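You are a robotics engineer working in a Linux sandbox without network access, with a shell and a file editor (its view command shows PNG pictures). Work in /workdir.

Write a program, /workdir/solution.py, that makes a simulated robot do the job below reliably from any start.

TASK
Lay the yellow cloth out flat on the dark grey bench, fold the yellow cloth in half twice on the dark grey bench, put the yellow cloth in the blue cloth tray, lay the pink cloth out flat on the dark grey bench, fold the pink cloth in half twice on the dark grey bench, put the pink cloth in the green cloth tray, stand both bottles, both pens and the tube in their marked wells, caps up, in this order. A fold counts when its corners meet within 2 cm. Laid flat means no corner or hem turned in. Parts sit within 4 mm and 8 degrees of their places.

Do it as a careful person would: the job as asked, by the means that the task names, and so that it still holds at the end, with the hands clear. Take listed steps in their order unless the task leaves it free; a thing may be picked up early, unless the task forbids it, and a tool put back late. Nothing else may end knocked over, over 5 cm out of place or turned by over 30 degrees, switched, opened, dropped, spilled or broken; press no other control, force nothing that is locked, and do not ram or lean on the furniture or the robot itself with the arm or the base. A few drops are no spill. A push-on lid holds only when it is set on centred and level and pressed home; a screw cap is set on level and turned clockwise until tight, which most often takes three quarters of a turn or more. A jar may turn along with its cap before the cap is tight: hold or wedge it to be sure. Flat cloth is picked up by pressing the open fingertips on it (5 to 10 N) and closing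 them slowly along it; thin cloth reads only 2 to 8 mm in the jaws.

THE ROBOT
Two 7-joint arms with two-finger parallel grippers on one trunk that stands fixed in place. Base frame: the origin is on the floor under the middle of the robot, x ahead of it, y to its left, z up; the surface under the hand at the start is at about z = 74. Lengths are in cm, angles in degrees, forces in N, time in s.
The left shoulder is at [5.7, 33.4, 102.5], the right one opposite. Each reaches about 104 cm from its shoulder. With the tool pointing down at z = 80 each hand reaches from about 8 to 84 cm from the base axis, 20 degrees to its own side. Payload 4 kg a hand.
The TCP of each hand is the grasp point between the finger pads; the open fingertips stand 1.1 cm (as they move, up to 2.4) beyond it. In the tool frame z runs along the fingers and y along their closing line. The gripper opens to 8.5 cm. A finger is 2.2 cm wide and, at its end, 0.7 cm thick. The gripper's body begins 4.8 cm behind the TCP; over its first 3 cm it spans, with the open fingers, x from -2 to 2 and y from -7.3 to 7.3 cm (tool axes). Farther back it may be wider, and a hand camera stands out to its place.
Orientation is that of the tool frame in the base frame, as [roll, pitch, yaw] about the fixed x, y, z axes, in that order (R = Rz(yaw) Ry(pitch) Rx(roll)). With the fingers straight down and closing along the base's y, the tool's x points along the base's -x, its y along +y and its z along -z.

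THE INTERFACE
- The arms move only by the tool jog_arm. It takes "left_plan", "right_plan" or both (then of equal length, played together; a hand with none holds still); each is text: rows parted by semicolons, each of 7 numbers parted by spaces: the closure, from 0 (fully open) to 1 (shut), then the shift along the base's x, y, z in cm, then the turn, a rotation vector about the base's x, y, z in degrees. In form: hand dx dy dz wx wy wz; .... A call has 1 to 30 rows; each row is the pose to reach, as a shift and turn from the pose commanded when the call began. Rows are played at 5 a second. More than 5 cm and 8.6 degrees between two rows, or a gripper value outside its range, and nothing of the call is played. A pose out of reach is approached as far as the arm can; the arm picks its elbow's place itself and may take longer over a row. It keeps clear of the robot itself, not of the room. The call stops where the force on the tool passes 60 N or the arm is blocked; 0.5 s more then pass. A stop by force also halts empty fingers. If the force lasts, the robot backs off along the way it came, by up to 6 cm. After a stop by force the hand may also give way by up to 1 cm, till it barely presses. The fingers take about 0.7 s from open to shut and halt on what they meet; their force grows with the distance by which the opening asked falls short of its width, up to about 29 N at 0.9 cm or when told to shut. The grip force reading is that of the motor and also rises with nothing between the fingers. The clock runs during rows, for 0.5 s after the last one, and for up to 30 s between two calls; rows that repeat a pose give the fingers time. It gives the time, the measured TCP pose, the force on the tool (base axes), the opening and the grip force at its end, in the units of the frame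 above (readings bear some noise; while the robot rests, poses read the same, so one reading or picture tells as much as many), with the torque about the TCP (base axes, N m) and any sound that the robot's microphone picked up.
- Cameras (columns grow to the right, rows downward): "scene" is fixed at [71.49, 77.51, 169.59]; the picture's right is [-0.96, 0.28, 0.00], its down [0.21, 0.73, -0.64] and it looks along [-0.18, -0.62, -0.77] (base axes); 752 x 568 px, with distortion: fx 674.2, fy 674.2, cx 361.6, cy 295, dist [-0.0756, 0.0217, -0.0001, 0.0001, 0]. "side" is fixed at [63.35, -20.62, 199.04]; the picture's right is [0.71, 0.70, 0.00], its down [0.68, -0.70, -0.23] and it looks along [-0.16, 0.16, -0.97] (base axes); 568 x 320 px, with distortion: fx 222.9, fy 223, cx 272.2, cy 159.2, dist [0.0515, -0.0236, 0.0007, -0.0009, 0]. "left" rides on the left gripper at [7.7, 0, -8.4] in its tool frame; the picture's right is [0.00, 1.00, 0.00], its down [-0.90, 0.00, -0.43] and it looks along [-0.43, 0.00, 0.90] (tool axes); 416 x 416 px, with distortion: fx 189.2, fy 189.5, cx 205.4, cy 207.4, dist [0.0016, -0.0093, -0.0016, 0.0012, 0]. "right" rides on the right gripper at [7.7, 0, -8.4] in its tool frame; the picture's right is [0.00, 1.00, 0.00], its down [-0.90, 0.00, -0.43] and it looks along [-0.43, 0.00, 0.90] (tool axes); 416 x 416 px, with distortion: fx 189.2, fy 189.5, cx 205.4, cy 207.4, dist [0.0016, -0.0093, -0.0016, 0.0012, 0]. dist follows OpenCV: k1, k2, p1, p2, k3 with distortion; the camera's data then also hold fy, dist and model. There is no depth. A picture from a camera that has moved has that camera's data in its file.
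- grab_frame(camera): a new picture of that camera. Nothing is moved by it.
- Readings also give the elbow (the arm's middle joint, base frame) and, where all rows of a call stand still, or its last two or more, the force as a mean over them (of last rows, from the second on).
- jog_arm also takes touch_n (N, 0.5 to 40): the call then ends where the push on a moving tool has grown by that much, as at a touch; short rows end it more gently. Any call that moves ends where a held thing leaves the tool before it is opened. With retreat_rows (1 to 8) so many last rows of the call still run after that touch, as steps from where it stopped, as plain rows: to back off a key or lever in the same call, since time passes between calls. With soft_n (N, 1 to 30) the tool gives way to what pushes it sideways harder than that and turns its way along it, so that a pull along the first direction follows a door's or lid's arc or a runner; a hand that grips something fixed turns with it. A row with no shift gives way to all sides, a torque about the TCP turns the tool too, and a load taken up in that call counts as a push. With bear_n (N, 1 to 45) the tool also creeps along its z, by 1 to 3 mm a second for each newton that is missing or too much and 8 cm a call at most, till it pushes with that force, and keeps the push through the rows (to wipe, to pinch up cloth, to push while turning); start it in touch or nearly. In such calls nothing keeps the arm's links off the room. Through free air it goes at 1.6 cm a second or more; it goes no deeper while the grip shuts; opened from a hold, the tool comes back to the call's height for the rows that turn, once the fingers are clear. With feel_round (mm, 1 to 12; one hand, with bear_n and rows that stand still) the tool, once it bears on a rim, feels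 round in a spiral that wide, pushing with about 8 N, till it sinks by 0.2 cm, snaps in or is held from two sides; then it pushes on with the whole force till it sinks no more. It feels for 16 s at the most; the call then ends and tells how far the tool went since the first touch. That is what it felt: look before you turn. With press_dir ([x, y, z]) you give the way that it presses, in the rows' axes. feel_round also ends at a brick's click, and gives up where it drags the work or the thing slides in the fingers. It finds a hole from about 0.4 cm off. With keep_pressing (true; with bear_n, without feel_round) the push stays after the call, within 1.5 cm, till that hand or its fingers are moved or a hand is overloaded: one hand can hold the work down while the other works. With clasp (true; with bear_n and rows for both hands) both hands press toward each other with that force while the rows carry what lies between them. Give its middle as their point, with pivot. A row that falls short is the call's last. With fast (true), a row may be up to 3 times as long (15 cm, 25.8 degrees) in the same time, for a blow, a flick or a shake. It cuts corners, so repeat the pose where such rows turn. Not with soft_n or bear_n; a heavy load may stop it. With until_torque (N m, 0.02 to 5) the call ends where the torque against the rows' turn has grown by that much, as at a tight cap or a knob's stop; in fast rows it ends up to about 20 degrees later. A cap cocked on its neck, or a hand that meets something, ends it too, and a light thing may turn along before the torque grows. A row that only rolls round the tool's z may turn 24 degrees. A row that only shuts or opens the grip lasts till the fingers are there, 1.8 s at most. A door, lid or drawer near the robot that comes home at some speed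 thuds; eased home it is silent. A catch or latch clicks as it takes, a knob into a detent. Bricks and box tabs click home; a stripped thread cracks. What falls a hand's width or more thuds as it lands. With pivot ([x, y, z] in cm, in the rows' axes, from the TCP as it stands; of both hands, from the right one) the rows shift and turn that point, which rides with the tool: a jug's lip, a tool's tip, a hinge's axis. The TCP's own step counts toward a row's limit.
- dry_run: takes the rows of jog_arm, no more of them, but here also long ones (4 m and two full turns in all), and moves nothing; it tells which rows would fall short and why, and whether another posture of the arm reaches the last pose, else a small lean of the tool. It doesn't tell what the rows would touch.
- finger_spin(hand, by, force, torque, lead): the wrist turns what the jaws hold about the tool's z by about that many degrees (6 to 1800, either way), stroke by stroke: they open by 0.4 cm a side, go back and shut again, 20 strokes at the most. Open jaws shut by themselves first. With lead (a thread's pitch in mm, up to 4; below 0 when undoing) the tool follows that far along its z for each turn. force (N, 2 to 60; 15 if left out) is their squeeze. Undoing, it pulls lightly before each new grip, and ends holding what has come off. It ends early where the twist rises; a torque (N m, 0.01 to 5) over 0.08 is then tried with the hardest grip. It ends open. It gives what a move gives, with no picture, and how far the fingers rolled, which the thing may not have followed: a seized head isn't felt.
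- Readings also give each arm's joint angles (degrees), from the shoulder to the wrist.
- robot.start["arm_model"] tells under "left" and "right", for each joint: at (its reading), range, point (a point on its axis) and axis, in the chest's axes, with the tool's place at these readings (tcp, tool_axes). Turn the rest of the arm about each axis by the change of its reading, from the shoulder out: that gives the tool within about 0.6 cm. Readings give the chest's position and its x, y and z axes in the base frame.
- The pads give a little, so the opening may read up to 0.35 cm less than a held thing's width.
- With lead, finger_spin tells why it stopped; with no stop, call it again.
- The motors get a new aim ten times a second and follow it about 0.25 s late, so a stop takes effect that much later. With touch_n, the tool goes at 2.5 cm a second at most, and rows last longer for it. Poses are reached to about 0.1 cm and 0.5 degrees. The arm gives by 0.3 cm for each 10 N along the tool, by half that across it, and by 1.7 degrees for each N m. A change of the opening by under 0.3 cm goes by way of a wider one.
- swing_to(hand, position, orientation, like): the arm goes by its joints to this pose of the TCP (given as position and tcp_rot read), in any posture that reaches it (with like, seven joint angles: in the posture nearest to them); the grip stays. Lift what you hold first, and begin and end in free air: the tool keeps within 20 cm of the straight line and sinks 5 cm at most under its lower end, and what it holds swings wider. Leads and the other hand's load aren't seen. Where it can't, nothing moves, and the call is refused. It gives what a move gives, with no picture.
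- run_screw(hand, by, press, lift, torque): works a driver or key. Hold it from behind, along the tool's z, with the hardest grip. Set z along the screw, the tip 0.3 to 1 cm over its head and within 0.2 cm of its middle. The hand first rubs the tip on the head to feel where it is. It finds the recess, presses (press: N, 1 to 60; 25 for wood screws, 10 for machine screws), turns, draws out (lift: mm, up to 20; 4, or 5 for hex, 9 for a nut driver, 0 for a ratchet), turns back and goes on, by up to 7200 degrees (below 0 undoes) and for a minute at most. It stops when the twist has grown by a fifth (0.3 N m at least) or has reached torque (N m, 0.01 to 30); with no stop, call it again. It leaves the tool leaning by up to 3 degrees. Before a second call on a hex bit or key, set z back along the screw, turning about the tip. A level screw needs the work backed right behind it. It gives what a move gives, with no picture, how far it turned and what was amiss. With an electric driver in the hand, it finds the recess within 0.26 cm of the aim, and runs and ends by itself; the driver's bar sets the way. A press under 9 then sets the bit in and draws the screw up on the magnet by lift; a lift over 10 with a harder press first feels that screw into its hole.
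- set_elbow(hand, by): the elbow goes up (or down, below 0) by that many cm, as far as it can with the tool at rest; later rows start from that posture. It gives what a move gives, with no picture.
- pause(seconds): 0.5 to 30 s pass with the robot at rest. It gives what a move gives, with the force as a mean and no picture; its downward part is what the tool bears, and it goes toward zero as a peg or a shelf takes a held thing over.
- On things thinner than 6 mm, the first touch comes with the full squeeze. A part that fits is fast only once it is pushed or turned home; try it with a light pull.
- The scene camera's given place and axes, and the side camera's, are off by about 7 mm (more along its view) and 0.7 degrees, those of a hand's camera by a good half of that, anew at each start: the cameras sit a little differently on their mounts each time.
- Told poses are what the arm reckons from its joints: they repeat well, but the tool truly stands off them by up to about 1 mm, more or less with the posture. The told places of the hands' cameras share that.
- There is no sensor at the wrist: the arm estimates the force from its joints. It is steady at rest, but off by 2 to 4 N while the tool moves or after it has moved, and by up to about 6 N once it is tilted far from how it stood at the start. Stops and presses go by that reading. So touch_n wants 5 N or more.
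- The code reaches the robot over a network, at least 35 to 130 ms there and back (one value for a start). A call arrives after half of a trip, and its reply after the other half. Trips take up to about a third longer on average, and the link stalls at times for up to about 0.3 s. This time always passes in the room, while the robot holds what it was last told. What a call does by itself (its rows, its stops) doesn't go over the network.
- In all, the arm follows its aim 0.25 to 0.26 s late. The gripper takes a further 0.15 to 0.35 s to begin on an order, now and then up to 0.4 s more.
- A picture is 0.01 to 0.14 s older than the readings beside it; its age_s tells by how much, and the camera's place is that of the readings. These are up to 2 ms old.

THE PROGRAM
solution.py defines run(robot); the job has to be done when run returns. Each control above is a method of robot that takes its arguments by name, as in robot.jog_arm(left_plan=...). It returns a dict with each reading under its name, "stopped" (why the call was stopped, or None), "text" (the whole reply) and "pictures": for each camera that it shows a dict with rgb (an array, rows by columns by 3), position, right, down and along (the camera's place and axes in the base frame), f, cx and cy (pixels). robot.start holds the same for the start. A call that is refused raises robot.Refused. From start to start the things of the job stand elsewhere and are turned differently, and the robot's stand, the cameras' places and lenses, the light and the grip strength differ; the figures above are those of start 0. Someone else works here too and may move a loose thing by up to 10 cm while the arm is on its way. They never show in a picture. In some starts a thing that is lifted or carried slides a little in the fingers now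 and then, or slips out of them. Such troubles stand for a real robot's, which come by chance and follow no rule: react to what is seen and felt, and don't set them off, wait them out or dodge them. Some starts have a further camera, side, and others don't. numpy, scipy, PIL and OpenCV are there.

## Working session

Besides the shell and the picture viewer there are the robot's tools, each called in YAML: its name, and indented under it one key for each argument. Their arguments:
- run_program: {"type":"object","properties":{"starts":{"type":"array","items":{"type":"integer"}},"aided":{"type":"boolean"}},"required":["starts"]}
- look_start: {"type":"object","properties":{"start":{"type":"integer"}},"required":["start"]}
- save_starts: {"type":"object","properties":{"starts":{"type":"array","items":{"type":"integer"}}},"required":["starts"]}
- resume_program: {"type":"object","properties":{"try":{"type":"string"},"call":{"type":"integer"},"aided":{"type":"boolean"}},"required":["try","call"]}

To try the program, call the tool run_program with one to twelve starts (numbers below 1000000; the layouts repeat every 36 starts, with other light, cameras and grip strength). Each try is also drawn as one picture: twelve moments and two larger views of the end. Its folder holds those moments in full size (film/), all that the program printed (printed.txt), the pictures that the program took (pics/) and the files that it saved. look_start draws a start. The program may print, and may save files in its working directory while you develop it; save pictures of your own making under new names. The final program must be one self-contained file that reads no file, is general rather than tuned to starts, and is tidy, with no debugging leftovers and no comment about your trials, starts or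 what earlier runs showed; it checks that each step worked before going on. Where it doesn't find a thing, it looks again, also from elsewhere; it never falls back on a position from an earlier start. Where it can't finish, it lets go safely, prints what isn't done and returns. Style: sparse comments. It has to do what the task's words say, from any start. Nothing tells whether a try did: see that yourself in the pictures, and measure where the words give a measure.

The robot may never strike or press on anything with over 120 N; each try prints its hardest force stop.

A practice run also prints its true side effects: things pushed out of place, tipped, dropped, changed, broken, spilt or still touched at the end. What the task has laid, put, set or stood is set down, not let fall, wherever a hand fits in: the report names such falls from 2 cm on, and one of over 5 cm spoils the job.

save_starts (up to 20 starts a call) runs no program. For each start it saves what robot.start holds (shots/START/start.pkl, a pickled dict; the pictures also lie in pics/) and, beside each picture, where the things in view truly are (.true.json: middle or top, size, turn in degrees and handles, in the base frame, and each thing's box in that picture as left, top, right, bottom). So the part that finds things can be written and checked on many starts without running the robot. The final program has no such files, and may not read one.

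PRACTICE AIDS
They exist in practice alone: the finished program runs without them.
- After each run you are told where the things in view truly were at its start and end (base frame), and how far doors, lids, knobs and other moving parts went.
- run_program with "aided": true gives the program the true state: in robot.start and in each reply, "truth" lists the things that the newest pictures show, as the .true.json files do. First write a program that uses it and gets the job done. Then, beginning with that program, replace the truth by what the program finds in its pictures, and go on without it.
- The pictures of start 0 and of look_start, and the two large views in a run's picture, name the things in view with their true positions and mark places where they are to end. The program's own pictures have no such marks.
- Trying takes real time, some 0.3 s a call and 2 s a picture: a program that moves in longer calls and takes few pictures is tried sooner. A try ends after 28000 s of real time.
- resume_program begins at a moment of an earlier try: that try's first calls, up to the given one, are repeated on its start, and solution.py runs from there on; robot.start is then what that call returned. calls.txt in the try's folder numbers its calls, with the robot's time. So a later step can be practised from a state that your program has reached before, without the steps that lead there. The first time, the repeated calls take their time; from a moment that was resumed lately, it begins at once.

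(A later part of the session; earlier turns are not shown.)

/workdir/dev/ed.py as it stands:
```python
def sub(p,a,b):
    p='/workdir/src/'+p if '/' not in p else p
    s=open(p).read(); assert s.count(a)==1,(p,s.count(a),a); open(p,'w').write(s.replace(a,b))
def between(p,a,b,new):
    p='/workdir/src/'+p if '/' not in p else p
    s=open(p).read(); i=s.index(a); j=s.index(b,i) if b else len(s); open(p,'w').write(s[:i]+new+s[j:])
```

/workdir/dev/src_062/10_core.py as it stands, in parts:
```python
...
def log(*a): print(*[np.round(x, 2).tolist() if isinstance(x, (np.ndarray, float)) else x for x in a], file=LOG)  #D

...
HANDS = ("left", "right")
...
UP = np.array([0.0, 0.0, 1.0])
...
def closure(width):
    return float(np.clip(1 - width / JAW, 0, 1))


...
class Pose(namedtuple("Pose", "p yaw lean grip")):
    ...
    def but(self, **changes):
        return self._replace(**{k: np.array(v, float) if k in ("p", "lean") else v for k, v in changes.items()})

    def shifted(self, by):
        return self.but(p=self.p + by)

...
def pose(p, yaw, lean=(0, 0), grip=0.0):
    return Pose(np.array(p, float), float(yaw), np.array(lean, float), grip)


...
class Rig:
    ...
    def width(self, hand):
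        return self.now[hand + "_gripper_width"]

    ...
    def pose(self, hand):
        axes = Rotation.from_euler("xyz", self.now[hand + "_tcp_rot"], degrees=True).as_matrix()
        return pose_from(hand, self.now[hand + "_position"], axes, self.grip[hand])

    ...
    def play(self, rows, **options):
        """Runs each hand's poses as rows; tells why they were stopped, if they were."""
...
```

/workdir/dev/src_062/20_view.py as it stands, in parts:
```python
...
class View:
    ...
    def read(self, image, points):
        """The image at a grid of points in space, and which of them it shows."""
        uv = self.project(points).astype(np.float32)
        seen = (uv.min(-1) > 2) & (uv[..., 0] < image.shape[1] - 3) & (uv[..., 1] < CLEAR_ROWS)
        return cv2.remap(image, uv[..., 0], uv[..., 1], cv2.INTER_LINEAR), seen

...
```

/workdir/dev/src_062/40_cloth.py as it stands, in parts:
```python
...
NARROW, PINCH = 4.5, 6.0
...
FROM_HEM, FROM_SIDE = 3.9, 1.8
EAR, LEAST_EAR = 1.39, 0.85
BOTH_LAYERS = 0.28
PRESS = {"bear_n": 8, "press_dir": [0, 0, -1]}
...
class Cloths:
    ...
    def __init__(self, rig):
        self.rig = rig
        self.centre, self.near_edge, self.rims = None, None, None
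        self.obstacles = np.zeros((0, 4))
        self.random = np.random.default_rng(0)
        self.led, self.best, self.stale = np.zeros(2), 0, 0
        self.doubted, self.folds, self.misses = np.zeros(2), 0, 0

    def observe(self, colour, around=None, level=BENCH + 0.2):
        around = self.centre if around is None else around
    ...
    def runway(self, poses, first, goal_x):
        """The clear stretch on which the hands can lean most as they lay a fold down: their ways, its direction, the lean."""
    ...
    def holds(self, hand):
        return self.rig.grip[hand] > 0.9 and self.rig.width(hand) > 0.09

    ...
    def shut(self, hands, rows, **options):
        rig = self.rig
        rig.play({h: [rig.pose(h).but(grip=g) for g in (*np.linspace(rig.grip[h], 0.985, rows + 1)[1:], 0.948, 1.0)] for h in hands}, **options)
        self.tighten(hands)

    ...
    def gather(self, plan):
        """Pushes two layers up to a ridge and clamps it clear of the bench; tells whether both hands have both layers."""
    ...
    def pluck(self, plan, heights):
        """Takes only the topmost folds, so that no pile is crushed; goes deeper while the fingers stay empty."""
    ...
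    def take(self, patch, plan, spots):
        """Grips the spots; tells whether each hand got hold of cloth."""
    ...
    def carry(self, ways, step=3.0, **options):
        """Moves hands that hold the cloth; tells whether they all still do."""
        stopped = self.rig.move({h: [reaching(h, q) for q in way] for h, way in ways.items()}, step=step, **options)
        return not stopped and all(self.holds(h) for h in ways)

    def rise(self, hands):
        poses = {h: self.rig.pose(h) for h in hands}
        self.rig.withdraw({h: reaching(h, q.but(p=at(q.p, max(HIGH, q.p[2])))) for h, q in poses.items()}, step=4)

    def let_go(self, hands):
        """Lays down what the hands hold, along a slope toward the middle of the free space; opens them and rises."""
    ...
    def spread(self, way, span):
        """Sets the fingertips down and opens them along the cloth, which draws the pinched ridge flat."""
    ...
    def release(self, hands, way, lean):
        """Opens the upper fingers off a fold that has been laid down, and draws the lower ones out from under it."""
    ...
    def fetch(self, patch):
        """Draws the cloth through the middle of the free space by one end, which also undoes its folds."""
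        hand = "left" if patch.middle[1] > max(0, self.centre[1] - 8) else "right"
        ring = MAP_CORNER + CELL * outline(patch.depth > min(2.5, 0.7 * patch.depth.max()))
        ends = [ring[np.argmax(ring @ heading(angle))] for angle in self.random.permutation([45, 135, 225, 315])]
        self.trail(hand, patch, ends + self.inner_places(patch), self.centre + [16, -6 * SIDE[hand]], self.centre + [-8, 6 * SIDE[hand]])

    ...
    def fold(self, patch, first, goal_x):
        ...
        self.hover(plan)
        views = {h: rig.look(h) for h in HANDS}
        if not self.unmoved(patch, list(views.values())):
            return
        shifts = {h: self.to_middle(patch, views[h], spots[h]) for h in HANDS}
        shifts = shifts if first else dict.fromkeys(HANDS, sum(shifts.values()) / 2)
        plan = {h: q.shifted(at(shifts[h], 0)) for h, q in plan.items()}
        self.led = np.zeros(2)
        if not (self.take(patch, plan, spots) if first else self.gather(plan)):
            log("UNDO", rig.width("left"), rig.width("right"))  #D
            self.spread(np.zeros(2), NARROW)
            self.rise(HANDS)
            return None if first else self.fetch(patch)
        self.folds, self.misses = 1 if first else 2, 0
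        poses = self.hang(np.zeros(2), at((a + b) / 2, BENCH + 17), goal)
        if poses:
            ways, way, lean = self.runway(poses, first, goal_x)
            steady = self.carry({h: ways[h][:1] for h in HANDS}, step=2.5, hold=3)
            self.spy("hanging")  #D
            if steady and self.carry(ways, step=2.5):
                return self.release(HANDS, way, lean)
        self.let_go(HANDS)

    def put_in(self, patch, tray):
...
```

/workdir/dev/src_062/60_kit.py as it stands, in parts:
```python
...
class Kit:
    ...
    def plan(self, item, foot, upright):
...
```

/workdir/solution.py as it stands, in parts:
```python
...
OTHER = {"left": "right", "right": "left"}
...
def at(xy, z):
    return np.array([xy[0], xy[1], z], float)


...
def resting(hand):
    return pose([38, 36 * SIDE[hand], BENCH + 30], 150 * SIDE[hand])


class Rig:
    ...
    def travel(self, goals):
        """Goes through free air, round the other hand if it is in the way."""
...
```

```bash
cd /workdir && sed -n 270,415p src/40_cloth.py
```

```text
        best = math.inf, None
        for (end, way), lean in itertools.product(choices, (28, 21, 14, 7, 0)):
            cost = (28 - lean) / 7 + abs(end[0] - 7 * way[0] - goal_x) / 12
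            swept = np.array([(*(end + d * way + part * offsets["left"]), BENCH + 1, 0.5) for d in range(-26, 3, 2)
                              for part in np.linspace(-1, 1, 13) * (1 + 2 / norm(offsets["left"]))])
            cost += 10 * max(0, 0.5 - gap(swept, self.obstacles)) + 3 * max(0, self.near_edge + 1 - swept[:, 0].min())
            cost += 0.5 * max(0, 7 - gap(swept[:13] + [0, 0, 5, 0], self.obstacles))
            if cost < best[0]:
                ways = {h: [by_tip(q.but(lean=q.lean - lean * way, grip=1.0), end + offsets[h] + d * way, z) for d, z in LANDING]
                        for h, q in poses.items()}
                cost += max(0, 3 - min(clearances({h: ways[h][i] for h in HANDS})[1] for i in (0, -1)))
                if cost < best[0] and all(in_reach(h, q) and gap(q.spheres(), self.obstacles) > 0.5 for h in HANDS for q in ways[h]):
                    best = cost, (ways, way, lean)
                    self.chosen = cost, end, way, lean  #D
        if not best[1]:
            raise Trouble("there is no room for a fold")
        log("RUNWAY", *self.chosen)  #D
        return best[1]

    # ---- moves

    def holds(self, hand):
        return self.rig.grip[hand] > 0.9 and self.rig.width(hand) > 0.09

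    def hover(self, plan):
        self.rig.travel({h: reaching(h, q.but(p=at(q.p, HIGH))) for h, q in plan.items()})

    def tighten(self, hands):
        weak = [h for h in hands if self.holds(h) and self.rig.now[h + "_grip_force"] < 14]
        if weak:
            self.rig.play({h: [self.rig.pose(h).but(grip=g) for g in (0.948, 1.0, 1.0)] for h in weak})

    def shut(self, hands, rows, **options):
        rig = self.rig
        rig.play({h: [rig.pose(h).but(grip=g) for g in (*np.linspace(rig.grip[h], 0.985, rows + 1)[1:], 0.948, 1.0)] for h in hands}, **options)
        self.tighten(hands)

    def press(self, hands, **options):
        self.rig.play({h: [self.rig.pose(h)] * 6 for h in hands}, **PRESS, **options)

    def touch_down(self, plan):
        self.rig.move({h: [q.shifted([0, 0, 4]), q.shifted([0, 0, 0.8])] for h, q in plan.items()})
        self.press(plan)

    def pinch(self, plan):
        """Presses the open fingertips on flat cloth and draws them shut."""
        self.touch_down(plan)
        self.shut(plan, 8, **PRESS)

    def gather(self, plan):
        """Pushes two layers up to a ridge and clamps it clear of the bench; tells whether both hands have both layers."""
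        rig = self.rig
        self.touch_down(plan)
        rig.play({h: [rig.pose(h).but(grip=closure(w)) for w in (*np.linspace(NARROW, 2.5, 7)[1:], 2.5)] for h in HANDS}, **PRESS)
        rig.play({h: [rig.pose(h).shifted(0.9 * UP)] * 2 for h in HANDS})
        self.shut(HANDS, 6)
        thin = [h for h in HANDS if rig.width(h) < BOTH_LAYERS]
        log("GATHER", rig.width("left"), rig.width("right"), thin)  #D
        if len(thin) == 1:
            # The other hand lifts the inner layer into these jaws.
            hand, other = thin[0], OTHER[thin[0]]
            rig.withdraw({hand: [rig.pose(hand).but(grip=closure(NARROW))] * 4})
            rig.move({other: rig.pose(other).shifted(2.5 * UP)}, step=1)
            self.shut([hand], 8)
            log("TENT", rig.width("left"), rig.width("right"))  #D
        return all(self.holds(h) and rig.width(h) >= BOTH_LAYERS for h in HANDS)

    def pluck(self, plan, heights):
        """Takes only the topmost folds, so that no pile is crushed; goes deeper while the fingers stay empty."""
        rig = self.rig
        for height in heights:
            rig.move({h: [rig.pose(h).but(grip=q.grip), q.shifted([0, 0, 6]), q.shifted([0, 0, height])] for h, q in plan.items()})
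            self.shut(plan, 4)
            rig.move({h: rig.pose(h).shifted([0, 0, 3.5]) for h in plan}, step=2)
            plan = {h: q for h, q in plan.items() if not self.holds(h)}
            if not plan:
                return
        rig.play({h: [rig.pose(h).but(grip=q.grip)] * 2 for h, q in plan.items()})
        self.pinch(plan)

    def take(self, patch, plan, spots):
        """Grips the spots; tells whether each hand got hold of cloth."""
        rig = self.rig
        flat = {h: q for h, q in plan.items() if spots[h].flat}
        if flat:
            self.pinch(flat)
            missed = {h: q.but(grip=min(q.grip, closure(NARROW + 0.7))) for h, q in flat.items() if not self.holds(h)}
            if missed:
                rig.move({h: [rig.pose(h).shifted([0, 0, 2.5]), q.shifted([0, 0, 3])] for h, q in missed.items()}, hold=2)
                self.pinch(missed)
        if len(flat) < len(plan) and all(self.holds(h) for h in flat):
            self.pluck({h: q for h, q in plan.items() if h not in flat}, (3.0, 1.9, 0.9)[patch.area > 290:])
        return all(self.holds(h) for h in plan)

    def carry(self, ways, step=3.0, **options):
        """Moves hands that hold the cloth; tells whether they all still do."""
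        stopped = self.rig.move({h: [reaching(h, q) for q in way] for h, way in ways.items()}, step=step, **options)
        return not stopped and all(self.holds(h) for h in ways)

    def rise(self, hands):
        poses = {h: self.rig.pose(h) for h in hands}
        self.rig.withdraw({h: reaching(h, q.but(p=at(q.p, max(HIGH, q.p[2])))) for h, q in poses.items()}, step=4)

    def let_go(self, hands):
        """Lays down what the hands hold, along a slope toward the middle of the free space; opens them and rises."""
        rig = self.rig
        held = [rig.pose(h).p for h in hands if self.holds(h)]
        if held and held[0][2] > BENCH + 8:
            drop = held[0][2] - BENCH - 6.5
            slope = [np.sign(self.centre[0] - held[0][0]) * min(drop, 24), 0, -drop]
            rig.move({h: reaching(h, rig.pose(h).shifted(slope)) for h in hands}, step=3)
        rig.play({h: [rig.pose(h).but(grip=closure(3))] * 3 for h in hands})
        self.rise(hands)

    def free_hands(self):
        holding = [h for h in HANDS if self.holds(h)]
        if holding:
            self.let_go(holding)
        self.rise(HANDS)

    def unsnag(self, hand):
        """Lays down a cloth that hangs on a finger, and holds it there with the other hand while this one is drawn off."""
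        rig, other, side = self.rig, OTHER[hand], np.array([0, SIDE[hand]])
        log("UNSNAG", hand)  #D
        down = {h: reaching(h, by_tip(pose(np.zeros(3), 180 * SIDE[h], (0, -16 * SIDE[h]), float(h == other)), self.centre + d * side, 1.5))
                for h, d in ((hand, 12), (other, -3))}
        rig.travel({other: resting(other), hand: reaching(hand, down[hand].shifted(at(-20 * side, 27)))})
        rig.move({hand: down[hand]}, step=3)
        self.hover({other: down[other]})
        rig.move({other: down[other]}, step=3)
        self.press([other], keep_pressing=True)
        rig.withdraw({hand: reaching(hand, down[hand].shifted(at(4 * side, 28)))})
        self.rise([other])
        self.folds = 0

    def spread(self, way, span):
        """Sets the fingertips down and opens them along the cloth, which draws the pinched ridge flat."""
        def opened(q, width):
            return q.but(p=q.p + at(width / 2 * way, tip_length(width) - tip_length(0) - 0.25), grip=closure(width))

        self.press(HANDS)
        widths = [*np.linspace(0, span, 9)[1:], span, span]
        self.rig.play({h: [opened(self.rig.pose(h), width) for width in widths] for h in HANDS})

    def draw(self, way):
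        """Takes the open hands on to the hem and draws the cloth along by it, which pulls out the last pleat."""
```

```bash
cd /workdir && cat src/10_core.py; cat dev/mock.py
```

```text
"""Flattens and folds two cloths, lays them in their trays and stands the cleaning kit in its block."""
import itertools
import math
from collections import Counter, namedtuple
from contextlib import suppress
from functools import cached_property, partial

import cv2
import numpy as np
from scipy.optimize import least_squares, minimize
from scipy.spatial.transform import Rotation
import time, pickle  #D
T0, LIMIT = time.time(), 54  #D
class TimeUp(Exception): pass  #D
LOG = open("log.txt", "w", buffering=1)  #D
def log(*a): print(*[np.round(x, 2).tolist() if isinstance(x, (np.ndarray, float)) else x for x in a], file=LOG)  #D

BENCH = 74.0
HANDS = ("left", "right")
SIDE = {"left": 1, "right": -1}
OTHER = {"left": "right", "right": "left"}
SHOULDER = {"left": np.array([5.7, 33.4, 102.5]), "right": np.array([5.7, -33.4, 102.5])}
UPPER_ARM, FOREARM, WRIST = 42.08, 31.45, 30.95
NEAR, REACH = 25.5, 70.5
JAW = 8.5
UP = np.array([0.0, 0.0, 1.0])


class Trouble(Exception):
    """A step that could not be done."""


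def unit(v):
    v = np.asarray(v, float)
    return v / max(np.linalg.norm(v), 1e-9)


def norm(v):
    return float(np.linalg.norm(v))


def heading(angle):
    return np.array([math.cos(math.radians(angle)), math.sin(math.radians(angle))])


def bearing(v):
    return math.degrees(math.atan2(v[1], v[0]))


def across(v):
    return np.array([-v[1], v[0]])


def at(xy, z):
    return np.array([xy[0], xy[1], z], float)


def wrap(angle, near=0.0, period=360.0):
    return (angle - near + period / 2) % period - period / 2 + near


def closure(width):
    return float(np.clip(1 - width / JAW, 0, 1))


# ---------------------------------------------------------------- motion

class Pose(namedtuple("Pose", "p yaw lean grip")):
    """TCP place; yaw 0 has the camera toward the robot; lean is where the fingers point, in degrees from down."""

    @property
    def axes(self):
        tilt = Rotation.from_rotvec([self.lean[1], -self.lean[0], 0], degrees=True)
        return (tilt * Rotation.from_euler("z", self.yaw, degrees=True)).as_matrix() @ np.diag([-1.0, 1.0, -1.0])

    @property
    def wrist(self):
        return self.p - WRIST * self.axes[:, 2]

    def spheres(self):
        """Rough shape of the fingers, the gap between them, the hand and the wrist: middles and radii."""
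        half = JAW * (1 - self.grip) / 2
        finger = [(0.55, half + 0.4, 1.2, 0.75), (-0.55, half + 0.4, 1.2, 0.75), (0, half / 2.5, 1.2, 0.75),
                  (0, half + 0.7, -0.8, 1.2), (0, half + 1.3, -3.4, 1.6), (0, 2.8 + half * 0.55, -6.8, 2.2)]
        shape = np.array([(x, side * y, z, r) for x, y, z, r in finger for side in (1, -1)] + [
            (0, 0, -6.8, 2.2), (0, 0, -10.5, 4.2), (7.7, 0, -9.7, 2.8), (5, 0, -14, 2), (-4.5, 0, -15, 2.6), (0, 0, -17, 4.8),
            (0, 0, -23, 6.3), (0, 0, -30, 7)])
        return np.column_stack([self.p + shape[:, :3] @ self.axes.T, shape[:, 3]])

    def but(self, **changes):
        return self._replace(**{k: np.array(v, float) if k in ("p", "lean") else v for k, v in changes.items()})

    def shifted(self, by):
        return self.but(p=self.p + by)

    def close_to(self, other):
        return norm(self.p - other.p) < 1 and norm(self.axes - other.axes) < 0.15

    def toward(self, other, part):
        return Pose(*(a + part * (b - a) for a, b in zip(self, other)))


def pose(p, yaw, lean=(0, 0), grip=0.0):
    return Pose(np.array(p, float), float(yaw), np.array(lean, float), grip)


def pose_from(hand, p, axes, grip):
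    z = axes[:, 2]
    lean = unit(z[:2]) * math.degrees(math.acos(np.clip(-z[2], -1, 1)))
    upright = Rotation.from_rotvec([-lean[1], lean[0], 0], degrees=True).apply(axes[:, 0])
    return pose(p, wrap(bearing(-upright), 146 * SIDE[hand]), lean, grip)


def gap(first, second):
    """Least distance between two sets of spheres."""
    if not len(first) or not len(second):
        return math.inf
    return float((np.linalg.norm(first[:, None, :3] - second[:, :3], axis=-1) - first[:, 3:] - second[:, 3]).min())


def arm(hand, q):
    """Spheres along the arm, with the elbow as high as it goes."""
    line = q.wrist - SHOULDER[hand]
    along = unit(line)
    part = min((UPPER_ARM ** 2 - FOREARM ** 2 + line @ line) / (2 * norm(line)), UPPER_ARM)
    elbow = SHOULDER[hand] + part * along + math.sqrt(UPPER_ARM ** 2 - part ** 2) * unit(UP - along[2] * along)
    middles = np.concatenate([np.linspace(SHOULDER[hand], elbow, 11), np.linspace(elbow, q.wrist, 11)[1:]])
    return np.column_stack([middles, np.interp(range(21), [7, 10, 13], [4.5, 7, 4.5])])


def clearances(poses):
    """The room between the two hands, and between the two arms."""
    return gap(*(poses[h].spheres() for h in HANDS)), gap(*(arm(h, poses[h]) for h in HANDS))


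def in_reach(hand, q):
    return NEAR <= norm(q.wrist - SHOULDER[hand]) <= REACH


def reaching(hand, q):
    """The pose, leaned away from the shoulder or toward it as far as its place needs."""
    out = unit((q.p - SHOULDER[hand])[:2]) * (-1 if norm(q.wrist - SHOULDER[hand]) < NEAR else 1)
    for extra in range(0, 60, 2):
        leaned = q.but(lean=q.lean + extra * out)
        if in_reach(hand, leaned):
            break
    return leaned


def overlooking(hand, xy, height, yaw):
    """The hand above a place or, if that is too far, nearer the shoulder and pointing at it."""
    out = unit(xy - SHOULDER[hand][:2])
    for lean in range(0, 60, 2):
        q = pose(at(xy - height * math.tan(math.radians(lean)) * out, BENCH + height), yaw, lean * out)
        if norm(q.wrist - SHOULDER[hand]) <= REACH:
            break
    return q


def resting(hand):
    return pose([38, 36 * SIDE[hand], BENCH + 30], 150 * SIDE[hand])


class Rig:
    """The two arms and their cameras."""

    def __init__(self, robot):
        self.robot = robot
        self.now = dict(robot.start)
        self.grip = {h: closure(self.width(h)) for h in HANDS}
        self.mount = {h: np.zeros(6) for h in HANDS}
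        self.grey = dict.fromkeys(HANDS)
        self.truth = robot.start.get("truth")  #D
        self.calls = 0  #D

    def width(self, hand):
        return self.now[hand + "_gripper_width"]

    def force(self, hand):
        return np.array(self.now[hand + "_force"], float)

    def pose(self, hand):
        axes = Rotation.from_euler("xyz", self.now[hand + "_tcp_rot"], degrees=True).as_matrix()
        return pose_from(hand, self.now[hand + "_position"], axes, self.grip[hand])

    def call(self, control, **arguments):
        t0 = time.time()  #D
        if t0 - T0 > LIMIT * 60: raise TimeUp  #D
        self.calls += 1  #D
        reply = getattr(self.robot, control)(**arguments)
        self.now.update(reply)
        self.truth = reply.get("truth") or self.truth  #D
        if control != "dry_run": log("#%d" % self.calls, control[:4], "%.0fs t=%.1f" % (time.time() - t0, self.now["clock"]), *[" ".join([h[0], *("%.1f" % v for v in self.pose(h).p), "y%.0f" % self.pose(h).yaw, "l%.0f,%.0f" % tuple(self.pose(h).lean), "F%.0f,%.0f,%.0f" % tuple(self.force(h)), "w%.2f/%.0f" % (self.width(h), self.now[h + "_grip_force"])]) for h in HANDS if h + "_plan" in arguments or h == arguments.get("hand")], arguments.get("camera", ""), {k: v for k, v in arguments.items() if k not in ("left_plan", "right_plan", "camera")} or "", (reply.get("stopped") or "")[:200])  #D
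        return reply

    def look(self, hand):
        picture = self.call("grab_frame", camera=hand)["pictures"][hand]
        return View(picture, hand, self.mount[hand], self.grey[hand])

    def plan_text(self, hand, poses):
        start = self.pose(hand)
        turns = Rotation.from_matrix([q.axes @ start.axes.T for q in poses]).as_rotvec(degrees=True)
        return "; ".join(" ".join("%.3f" % v for v in (q.grip, *(q.p - start.p), *turn)) for q, turn in zip(poses, turns))

    def play(self, rows, **options):
        """Runs each hand's poses as rows; tells why they were stopped, if they were."""
        for first in range(0, max(map(len, rows.values())), 30):
            part = {h: poses[first:first + 30] for h, poses in rows.items()}
            plans = {h + "_plan": self.plan_text(h, poses) for h, poses in part.items()}
            self.grip.update({h: poses[-1].grip for h, poses in part.items()})
            reply = self.call("jog_arm", **plans, **options)
            if reply["stopped"]:
                return reply["stopped"]
            if "out of reach" in reply["text"]: log("SHORT", [l[:200] for l in reply["text"].split("\n") if "out of reach" in l], [(self.now[h + "_joint angles"], self.now[h + "_elbow"]) for h in part])  #D
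            if "out of reach" in reply["text"] and not all(self.pose(h).close_to(poses[-1]) for h, poses in part.items()):
                return "a pose is out of reach"
        return None

    def rows_for(self, ways, step, turn_step=7.8):
        ways = {h: w if isinstance(w, list) else [w] for h, w in ways.items()}
        rows = {h: [] for h in ways}
        last = {h: self.pose(h) for h in ways}
        for i in range(max(map(len, ways.values()))):
            goal = {h: w[min(i, len(w) - 1)] for h, w in ways.items()}
            count = 1
            for h, q in goal.items():
                turn = abs(q.yaw - last[h].yaw) + 0.3 * norm(q.lean - last[h].lean), norm(q.lean - last[h].lean)
                count = max(count, math.ceil(norm(q.p - last[h].p) / step), math.ceil(math.hypot(*turn) / turn_step))
            for h, q in goal.items():
                rows[h] += [last[h].toward(q, (j + 1) / count) for j in range(count)]
            last = goal
        return rows

    def can_follow(self, hand, way):
        rows = self.rows_for({hand: way}, 40, 40)[hand]
        try:
            reply = self.call("dry_run", **{hand + "_plan": self.plan_text(hand, rows)})
        except self.robot.Refused as refusal:
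            log("dry refused", str(refusal)[:150])  #D
            return False
        if any("fall short" in key for key in reply): log("dry", len(rows), reply["text"][:170])  #D
        return not any("fall short" in key for key in reply)

    def move(self, ways, step=4.5, hold=0, **options):
        """Takes each hand through its waypoints, the hands in step with each other."""
        return self.play({h: r + r[-1:] * hold for h, r in self.rows_for(ways, step).items()}, **options)

    def withdraw(self, ways, step=2.5):
        """A move away from what was held, taken up again where it ends because that has left the fingers."""
        rows = self.rows_for(ways, step)
        hand = next(iter(rows))
        for _ in range(3):
            if not self.play(rows):
                return
            done = int(np.argmin([norm(q.p - self.pose(hand).p) for q in rows[hand]]))
            rows = {h: poses[done:] for h, poses in rows.items()}

    def swing(self, hand, q):
        """Goes to a pose in free air by the joints, there with the elbow up and outward; the arm stays if it finds no way."""
        orientation = Rotation.from_matrix(q.axes).as_euler("xyz", degrees=True).tolist()
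        with suppress(self.robot.Refused):
            self.call("swing_to", hand=hand, position=q.p.tolist(), orientation=orientation, like=[-10, 22, -45, 85, 15, 80, 146 - SIDE[hand] * q.yaw])
        log("JOINTS", hand, self.now[hand + "_joint angles"], self.now[hand + "_elbow"])  #D

    def part_elbows(self):
        """Elbows creep inward as the arms work, till they are in each other's way."""
        for h in HANDS:
            _, shoulder, twist, *_ = self.now[h + "_joint angles"]
            if shoulder < 0 or not -85 < twist < -12:
                log("ELBOW", h, self.now[h + "_joint angles"], self.now[h + "_elbow"])  #D
                self.swing(h, self.pose(h))

    def settle(self, hand):
        """Takes the arm to its own side, with the wrist in the middle of its range."""
        here = self.pose(hand)
        if here.p[2] < BENCH + 25:
            self.move({hand: reaching(hand, here.but(p=at(here.p, BENCH + 28)))})
        self.swing(hand, pose([42, 26 * SIDE[hand], BENCH + 32], 90 * SIDE[hand]))

    def travel(self, goals):
        """Goes through free air, round the other hand if it is in the way."""
        for h in goals:
            if abs(self.now[h + "_joint angles"][6] + SIDE[h] * self.pose(h).yaw - 146) > 150:
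                self.settle(h)
        here = {h: self.pose(h) for h in HANDS}

        def route(spread, rise):
            ways = {}
            for h, goal in goals.items():
                top = max(here[h].p[2], goal.p[2], BENCH + rise) if rise else BENCH + 17
                wide = [q.but(p=at(q.p[:2] + spread * unit((q.p - other.p)[:2]), max(q.p[2], top)))
                        for q, other in ((here[h], here[OTHER[h]]), (goal, goals.get(OTHER[h], here[OTHER[h]])))]
                ways[h] = [reaching(h, q) for q in wide] + [goal] if spread else [goal]
            return ways

        def clearance(ways):
            rows = self.rows_for(ways, 4.5)
            count = len(next(iter(rows.values())))
            return min(min(clearances({h: rows[h][i] if h in rows else here[h] for h in HANDS})) for i in range(count))

        routes = [route(spread, rise) for spread, rise in ((0, 0), (4, 0), (9, 0), (4, 17), (9, 17), (15, 17), (15, 30))]
        ways = next((r for r in routes if clearance(r) > 0.5), None) or max(routes, key=clearance)
        for retry in ((7, 0), None, (12, 20), None):
            stopped = self.move(ways)
            if not stopped:
                return
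            for h in () if retry else HANDS:
                self.settle(h)
            here = {h: self.pose(h) for h in HANDS}
            ways = route(*retry or (5, 0))
        raise Trouble(f"an arm could not get to its place: {stopped}")

    def thing(self, name):  #D
        tr = self.truth.get("things", self.truth) if isinstance(self.truth, dict) else self.truth  #D
        return next((t for t in tr or [] if t["name"] == name and "centre" in t), None)  #D

"""Crude offline robot, only to catch exceptions and slow planning.  python3 dev/mock.py LAYOUT"""
import sys,json,pickle,os,time,numpy as np,cv2
from scipy.spatial.transform import Rotation as R
os.chdir('/workdir/v')
S={}
exec(compile(open('/workdir/solution.py').read(),'/workdir/solution.py','exec'),S)
COL={'white':(235,235,235),'blue':(40,90,200),'red':(200,45,35),'orange':(230,160,30),'black':(20,20,20),'green':(40,160,80),'yellow':(235,200,50),'pink':(235,140,155)}
class Refused(Exception): pass
class Mock:
    Refused=Refused
    def __init__(s,n):
        s.T=json.load(open(f'/workdir/shots/{n}/all.json')); st=pickle.load(open(f'/workdir/shots/{n}/start.pkl','rb'))
        s.cam=st['pictures']['left']; s.clock=0
        s.P={h:np.array(st[h+'_position'],float) for h in ('left','right')}
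        s.R={h:R.from_euler('xyz',st[h+'_tcp_rot'],degrees=True).as_matrix() for h in s.P}
        s.W={h:8.5 for h in s.P}; s.held={h:None for h in s.P}
        s.items={}
        for k in S['KIT']:
            t=s.T[k.name]; ax=np.array([0,0,1.]) if t['tilt']<45 else np.append(S['heading'](t['yaw']-90),0)
            s.items[k.name]=[k,np.array(t['centre'])-ax*k.cap.high/2,ax]
        s.cloth={c:np.array(s.T[c+' cloth']['corners'])[:,:2] for c in ('yellow','pink')}
        for c in s.cloth: s.cloth[c]=s.cloth[c].mean(0)+np.array([[-10,-6],[10,-5],[7,7],[-8,6]])
        s.stage={'yellow':0,'pink':0}
        rng=np.random.default_rng(0); s.dots=np.c_[rng.uniform(25,100,500),rng.uniform(-55,55,500),np.full(500,74.)]
        s.start=s.reply(); s.start['pictures']={h:s.pic(h) for h in s.P}
    def reply(s,**k):
        r={'stopped':None,'text':'','clock':s.clock,'pictures':{},'truth':[v for v in s.T.values()],**k}
        for h in s.P:
            r.update({h+'_position':s.P[h].tolist(),h+'_tcp_rot':R.from_matrix(s.R[h]).as_euler('xyz',degrees=True).tolist(),h+'_force':[0,0,0],h+'_moment':[0,0,0],h+'_gripper_width':s.W[h],h+'_grip_force':25 if s.held[h] else 0,h+'_joint angles':[0,20,-40,80,0,80]+[146-S['SIDE'][h]*S['pose_from'](h,s.P[h],s.R[h],0).yaw],h+'_elbow':[0,0,0]})
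        return r
    def pic(s,h):
        A=s.R[h]; p=dict(s.cam); p.update(position=s.P[h]+A@[7.7,0,-8.4],right=A@[0,1,0],down=A@[-.9026,0,-.4306],along=A@[-.4306,0,.9026],rgb=None)
        v=S['View'](p,h,np.zeros(6)); im=np.full((832,832,3),80,np.uint8)
        def poly(pts,c):
            pts=np.array(pts,float).reshape(-1,3)
            if ((pts-v.place)@v.axes[:,2]).min()<2: return
            uv=v.project(pts)*2+.5
            if np.abs(uv).max()<6000: cv2.fillConvexPoly(im,cv2.convexHull(np.round(uv*8).astype(np.int32)),c,cv2.LINE_8,3)
        ring=np.array([S['heading'](a) for a in range(0,360,15)])
        for d in s.dots: poly(d+np.c_[ring[::4]*.4,np.zeros(6)],(110,110,110))
        for c in ('blue','green'):
            t=s.T[c+' cloth tray']; poly([[t['centre'][0]+a,t['centre'][1]+b,76.5] for a in(-9.75,9.75) for b in(-9.75,9.75)],COL[c])
        for c,q in s.cloth.items(): poly(np.c_[q,np.full(len(q),74.2)],COL[c])
        t=s.T['kit block']; B=S['Block'](*t['centre'][:2],t['yaw'])
        poly([[*B.place([a,b]),77] for a in(-8.5,8.5) for b in(-5.5,5.5)],COL['white'])
        for k in S['KIT']:
            poly(np.c_[B.place(k.well)+ring*(k.body.radius+.12),np.full(24,77)],(90,90,90))
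            poly([[*B.place(np.add(k.well,[a,b-k.body.radius-.8])),77] for a in(-2,2) for b in(-.45,.45)],COL[k.body.colour])
        for k,f,ax in sorted(s.items.values(),key=lambda i:-np.linalg.norm(i[1]-v.place)):
            u=S['unit'](np.cross(ax,[1,.1,.1])); rr=ring@[u,np.cross(ax,u)]
            for part in (k.body,k.cap):
                poly([f+ax*z+rr*part.radius for z in(max(part.low,2.5*(ax[2]>.9 and f[2]>74.3)),part.high)],(95,95,95) if part.colour=='white' else COL[part.colour])
                if ax[2]>.5: poly(f+ax*part.high+rr*part.radius,COL[part.colour])
        p['rgb']=cv2.resize(im,(416,416),interpolation=cv2.INTER_AREA); return p
    def grab_frame(s,camera): s.clock+=.1; return s.reply(pictures={camera:s.pic(camera)} if camera in s.P else {})
    def swing_to(s,hand,position,orientation,like=None):
        s.P[hand]=np.array(position,float); s.R[hand]=R.from_euler('xyz',orientation,degrees=True).as_matrix(); print('swing',hand); return s.reply()
    def dry_run(s,**k): return s.reply()
    def pause(s,seconds): s.clock+=seconds; return s.reply()
    def jog_arm(s,**k):
        plans={h:np.array([r.split() for r in k[h+'_plan'].split(';')],float) for h in s.P if h+'_plan' in k}
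        assert len({len(p) for p in plans.values()})==1,'unequal'
        s.clock+=.2*len(next(iter(plans.values())))+.5
        for h,rows in plans.items():
            assert len(rows)<=30 and np.isfinite(rows).all() and rows[:,0].min()>=0 and rows[:,0].max()<=1
            p0,R0=s.P[h].copy(),s.R[h].copy()
            for r in rows:
                p,A=p0+r[1:4],R.from_rotvec(r[4:],degrees=True).as_matrix()@R0
                if 'bear_n' in k: p[2]=74+S['tip_length'](8.5*(1-r[0])) if not isinstance(s.held[h],tuple) else p[2]
                else: assert np.linalg.norm(p-s.P[h])<=(15 if k.get('fast') else 5.001),('step',np.linalg.norm(p-s.P[h]))
                assert np.degrees(R.from_matrix(A@s.R[h].T).magnitude())<=8.6,'turn'
                if np.linalg.norm(p-30.95*A[:,2]-S['SHOULDER'][h])>72.5: print('OUT OF REACH',h,p)
                s.P[h],s.R[h]=p,A; w=8.5*(1-r[0]); H=s.held[h]
                if isinstance(H,tuple):
                    it=s.items[H[0]]; it[1],it[2]=p+A@H[1],A@H[2]
                    if w>2*it[0].body.radius+.3:
                        s.held[h]=None; print('  released',H[0],it[1].round(2),it[2].round(2))
                    else: w=2*it[0].body.radius
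                elif H:
                    if w>1.5:
                        s.held[h]=None
                        if not any(s.held.values()): s.next(H,p)
                    else: w=.3
                else:
                    for n,(kd,f,ax) in s.items.items():
                        d=p-f; t=d@ax
                        if 0<t<kd.cap.high and np.linalg.norm(d-t*ax)<3 and abs((d-t*ax)@A[:,1])<1 and w<2*kd.body.radius: s.held[h]=(n,A.T@(f-p),A.T@ax); w=2*kd.body.radius
                    for c,q in s.cloth.items():
                        if not s.held[h] and w<.3 and np.ptp(rows[:,0])>.03 and np.abs(rows[:,1:3]).max()<.3 and p[2]<79 and cv2.pointPolygonTest(q.astype(np.float32),tuple(p[:2]),True)>-1: s.held[h]=c; w=.3; s.hands=sum(map(bool,s.held.values()))
                s.W[h]=w
        if len(plans)==2 or True:
            g=S['gap'](*(S['pose_from'](h,s.P[h],s.R[h],1-s.W[h]/8.5).spheres() for h in s.P))
            if g<0: print('HANDS TOUCH',round(g,2),s.P)
        return s.reply()
    def next(s,c,p):
        m=(s.P['left']+s.P['right'])[:2]/2; sq=lambda a,b,t=0:np.array([[-a,-b],[a,-b],[a,b],[-a,b]])/2@R.from_euler('z',t,degrees=True).as_matrix()[:2,:2]
        if s.hands==1:
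            s.cloth[c]=s.cloth[c]-s.cloth[c].mean(0)+p[:2]+([0,7.5] if s.stage[c]>3 else [0,5])
        else:
            s.stage[c]+=1; n=s.stage[c]; z=np.array([48,m[1]+7*(n>4)])
            s.cloth[c]={1:z+[[-10,-11],[12,-11],[12,9],[0,12],[-5,5]],2:z+[[-10,-13.7],[12,-13.7],[12,13.7],[-3,13.7]],3:z+sq(27.5,27.5,3),4:z+sq(13.7,27.5,2)}.get(n,z+sq(13.7,13.7,2))
        print('  cloth',c,'stage',s.stage[c],s.cloth[c].mean(0).round(1))
m=Mock(int(sys.argv[1])); t=time.time()
S['run'](m); print('done clock %.0f real %.0f'%(m.clock,time.time()-t))
```

```bash
cd /workdir && python3 - <<'EOF'
exec(open('dev/ed.py').read())
between('40_cloth.py','        rig.play({h: [rig.pose(h).but(grip=closure(w)) for w in (*np.linspace(NARROW, 2.5, 7)[1:], 2.5)]','    def pluck(','''        rig.play({h: [rig.pose(h).but(grip=closure(w)) for w in (*np.linspace(NARROW, 1.3, 9)[1:], 1.3)] for h in HANDS}, **PRESS)
        rig.play({h: [rig.pose(h).shifted(0.4 * UP)] * 2 for h in HANDS})
        self.shut(HANDS, 3)
        log("GATHER", rig.width("left"), rig.width("right"))  #D
        return all(self.holds(h) and BOTH_LAYERS <= rig.width(h) < 0.8 for h in HANDS)

''')
sub('40_cloth.py','EAR, LEAST_EAR = 1.39, 0.85','EAR, LEAST_EAR = 1.39, 0.74')
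EOF
ls tries 2>/dev/null | tail -3; ls | head -30; for d in $(ls -d runs/054*/* runs/062*/* 2>/dev/null); do :; done; find . -name log.txt | grep -E '054|062' | head -3
```

```text
dev
pics
runs
shots
solution.py
src
src_038
src_039
start0
v
./runs/054_start22/log.txt
./runs/062_start132/log.txt
./runs/062_start141/log.txt
```

```bash
cd /workdir && python3 - <<'EOF'
import glob,re,json
from collections import Counter
C=Counter()
for f in sorted(glob.glob('runs/054*/log.txt')+glob.glob('runs/062*/log.txt')):
    way=None; plan=None; second=False
    for l in open(f):
        if l.startswith('FOLD True'): second=False
        if l.startswith('RUNWAY') and not second:
            m=re.findall(r'\[([^\]]*)\]',l); way=float(m[1].split(',')[0])
        if l.startswith('FOLD False') and 'None' not in l:
            second=True; plan=eval(l[l.index('['):])
        key='GATHER' if '062' in f else 'UNDO'
        if l.startswith(key) and second:
            w=list(map(float,l.split()[1:3])); 
            hem=0 if (plan[0][0][0]-plan[1][0][0])*way<0 else 1
            s=lambda v:'none' if v<.09 else 'one' if v<.28 else 'two' if v<.8 else 'thick'
            C[(f[5:8],'hem',s(w[hem]),'fold',s(w[1-hem]))]+=1
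for k,v in sorted(C.items()): print(k,v)
EOF
```

```text
('054', 'hem', 'one', 'fold', 'one') 3
('054', 'hem', 'one', 'fold', 'two') 23
('054', 'hem', 'thick', 'fold', 'one') 1
('054', 'hem', 'two', 'fold', 'one') 3
('062', 'hem', 'one', 'fold', 'one') 1
('062', 'hem', 'one', 'fold', 'two') 14
('062', 'hem', 'thick', 'fold', 'two') 1
('062', 'hem', 'two', 'fold', 'one') 1
('062', 'hem', 'two', 'fold', 'two') 12
```

```bash
cd /workdir && python3 - <<'EOF'
exec(open('dev/ed.py').read())
sub('40_cloth.py','''        self.doubted, self.folds, self.misses = np.zeros(2), 0, 0
''','''        self.doubted, self.folds, self.misses = np.zeros(2), 0, 0
        self.foldward = np.zeros(2)
''')
sub('40_cloth.py','''        if not (self.take(patch, plan, spots) if first else self.gather(plan)):
            log("UNDO", rig.width("left"), rig.width("right"))  #D
            self.spread(np.zeros(2), NARROW)
            self.rise(HANDS)
            return None if first else self.fetch(patch)
''','''        if not (self.take(patch, plan, spots) if first else self.gather(plan)):
            log("UNDO", rig.width("left"), rig.width("right"))  #D
            at_hems = min(HANDS, key=lambda h: plan[h].p[:2] @ self.foldward)
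            if not first and self.holds(at_hems) and rig.width(at_hems) < BOTH_LAYERS:
                return self.unfold(at_hems)
            self.spread(np.zeros(2), NARROW)
            self.rise(HANDS)
            return None if first else self.fetch(patch)
''')
sub('40_cloth.py','''            ways, way, lean = self.runway(poses, first, goal_x)
''','''            ways, self.foldward, lean = self.runway(poses, first, goal_x)
''')
sub('40_cloth.py','''                return self.release(HANDS, way, lean)
        self.let_go(HANDS)
''','''                return self.release(HANDS, self.foldward, lean)
        self.let_go(HANDS)

    def unfold(self, hand):
        """Turns the upper half back over the fold, by the hand that has caught it alone."""
        rig, other = self.rig, OTHER[hand]
        self.let_go([other])
        rig.travel({other: resting(other)})
        q = rig.pose(hand)
        self.carry({hand: [q.shifted(at(d * self.foldward, z)) for d, z in ((4, 7), (12, 9.5), (20, 6), (21, 3))]})
        self.let_go([hand])
        self.led, self.best, self.folds = 6 * self.foldward, 0, 0
''')
EOF
python3 dev/build.py final && wc solution.py && grep -nE 'log\(|truth|pickle|time\.|#D|TimeUp|spy|report' solution.py; python3 -m pyflakes solution.py 2>&1 | head
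(python3 dev/mock.py 4 > /tmp/m1.txt 2>&1 &) ; sed 's/else: w=.3$/else: w=.3 if s.stage[H]!=4 or getattr(s,"missed",0)>1 else .2/; s/s.held\[h\]=c; w=.3;/s.held[h]=c; s.missed=getattr(s,"missed",0)+(s.stage[c]==4)*.5; w=.3 if s.stage[c]!=4 or s.missed>1 else .2;/' dev/mock.py > dev/mock_miss.py; timeout 60 python3 dev/mock_miss.py 4 2>&1 | head -30; echo; cat /tmp/m1.txt
```

```text
 1920 11772 96769 solution.py
432:        light = np.log(view.rgb.astype(np.float32).mean(2) + 10)
490:            light, shown = view.from_above(np.log(view.hsv[..., 2] + 0.05), z)
1320:    light, seen = view.read(np.log(view.hsv[..., 2] + 0.3), np.dstack([near + grid, np.full(grid.shape[:2], BLOCK_TOP)]))
python3.13: No module named pyflakes

  cloth pink stage 0 [82.5 -5.1]
  cloth pink stage 0 [82.5 -5.1]
  cloth yellow stage 1 [49.8 -1.3]
  cloth yellow stage 2 [50.8 -2.1]
  cloth yellow stage 3 [48.  -2.1]
  cloth yellow stage 4 [48.  -1.1]
  cloth yellow stage 5 [48.   0.3]
  cloth yellow stage 5 [ 64.2 -28.5]
  cloth pink stage 1 [49.8 -1.3]
  cloth pink stage 2 [50.8 -2.1]
  cloth pink stage 3 [48.  -2.1]
  cloth pink stage 4 [48.  -1.1]
  cloth pink stage 5 [48.   0.3]
  cloth pink stage 5 [ 41.8 -28.5]
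  released alcohol bottle [68.84 40.38 74.2 ] [-0. -0.  1.]
  released cleaner bottle [67.85 34.86 74.15] [-0.  0.  1.]
  released flux pen [63.3  38.56 74.16] [-0. -0.  1.]
  released oil pen [62.35 32.96 74.16] [-0.   -0.01  1.  ]
  released swab tube [66.92 29.47 74.2 ] [-0. -0.  1.]
done clock 516 real 22
```

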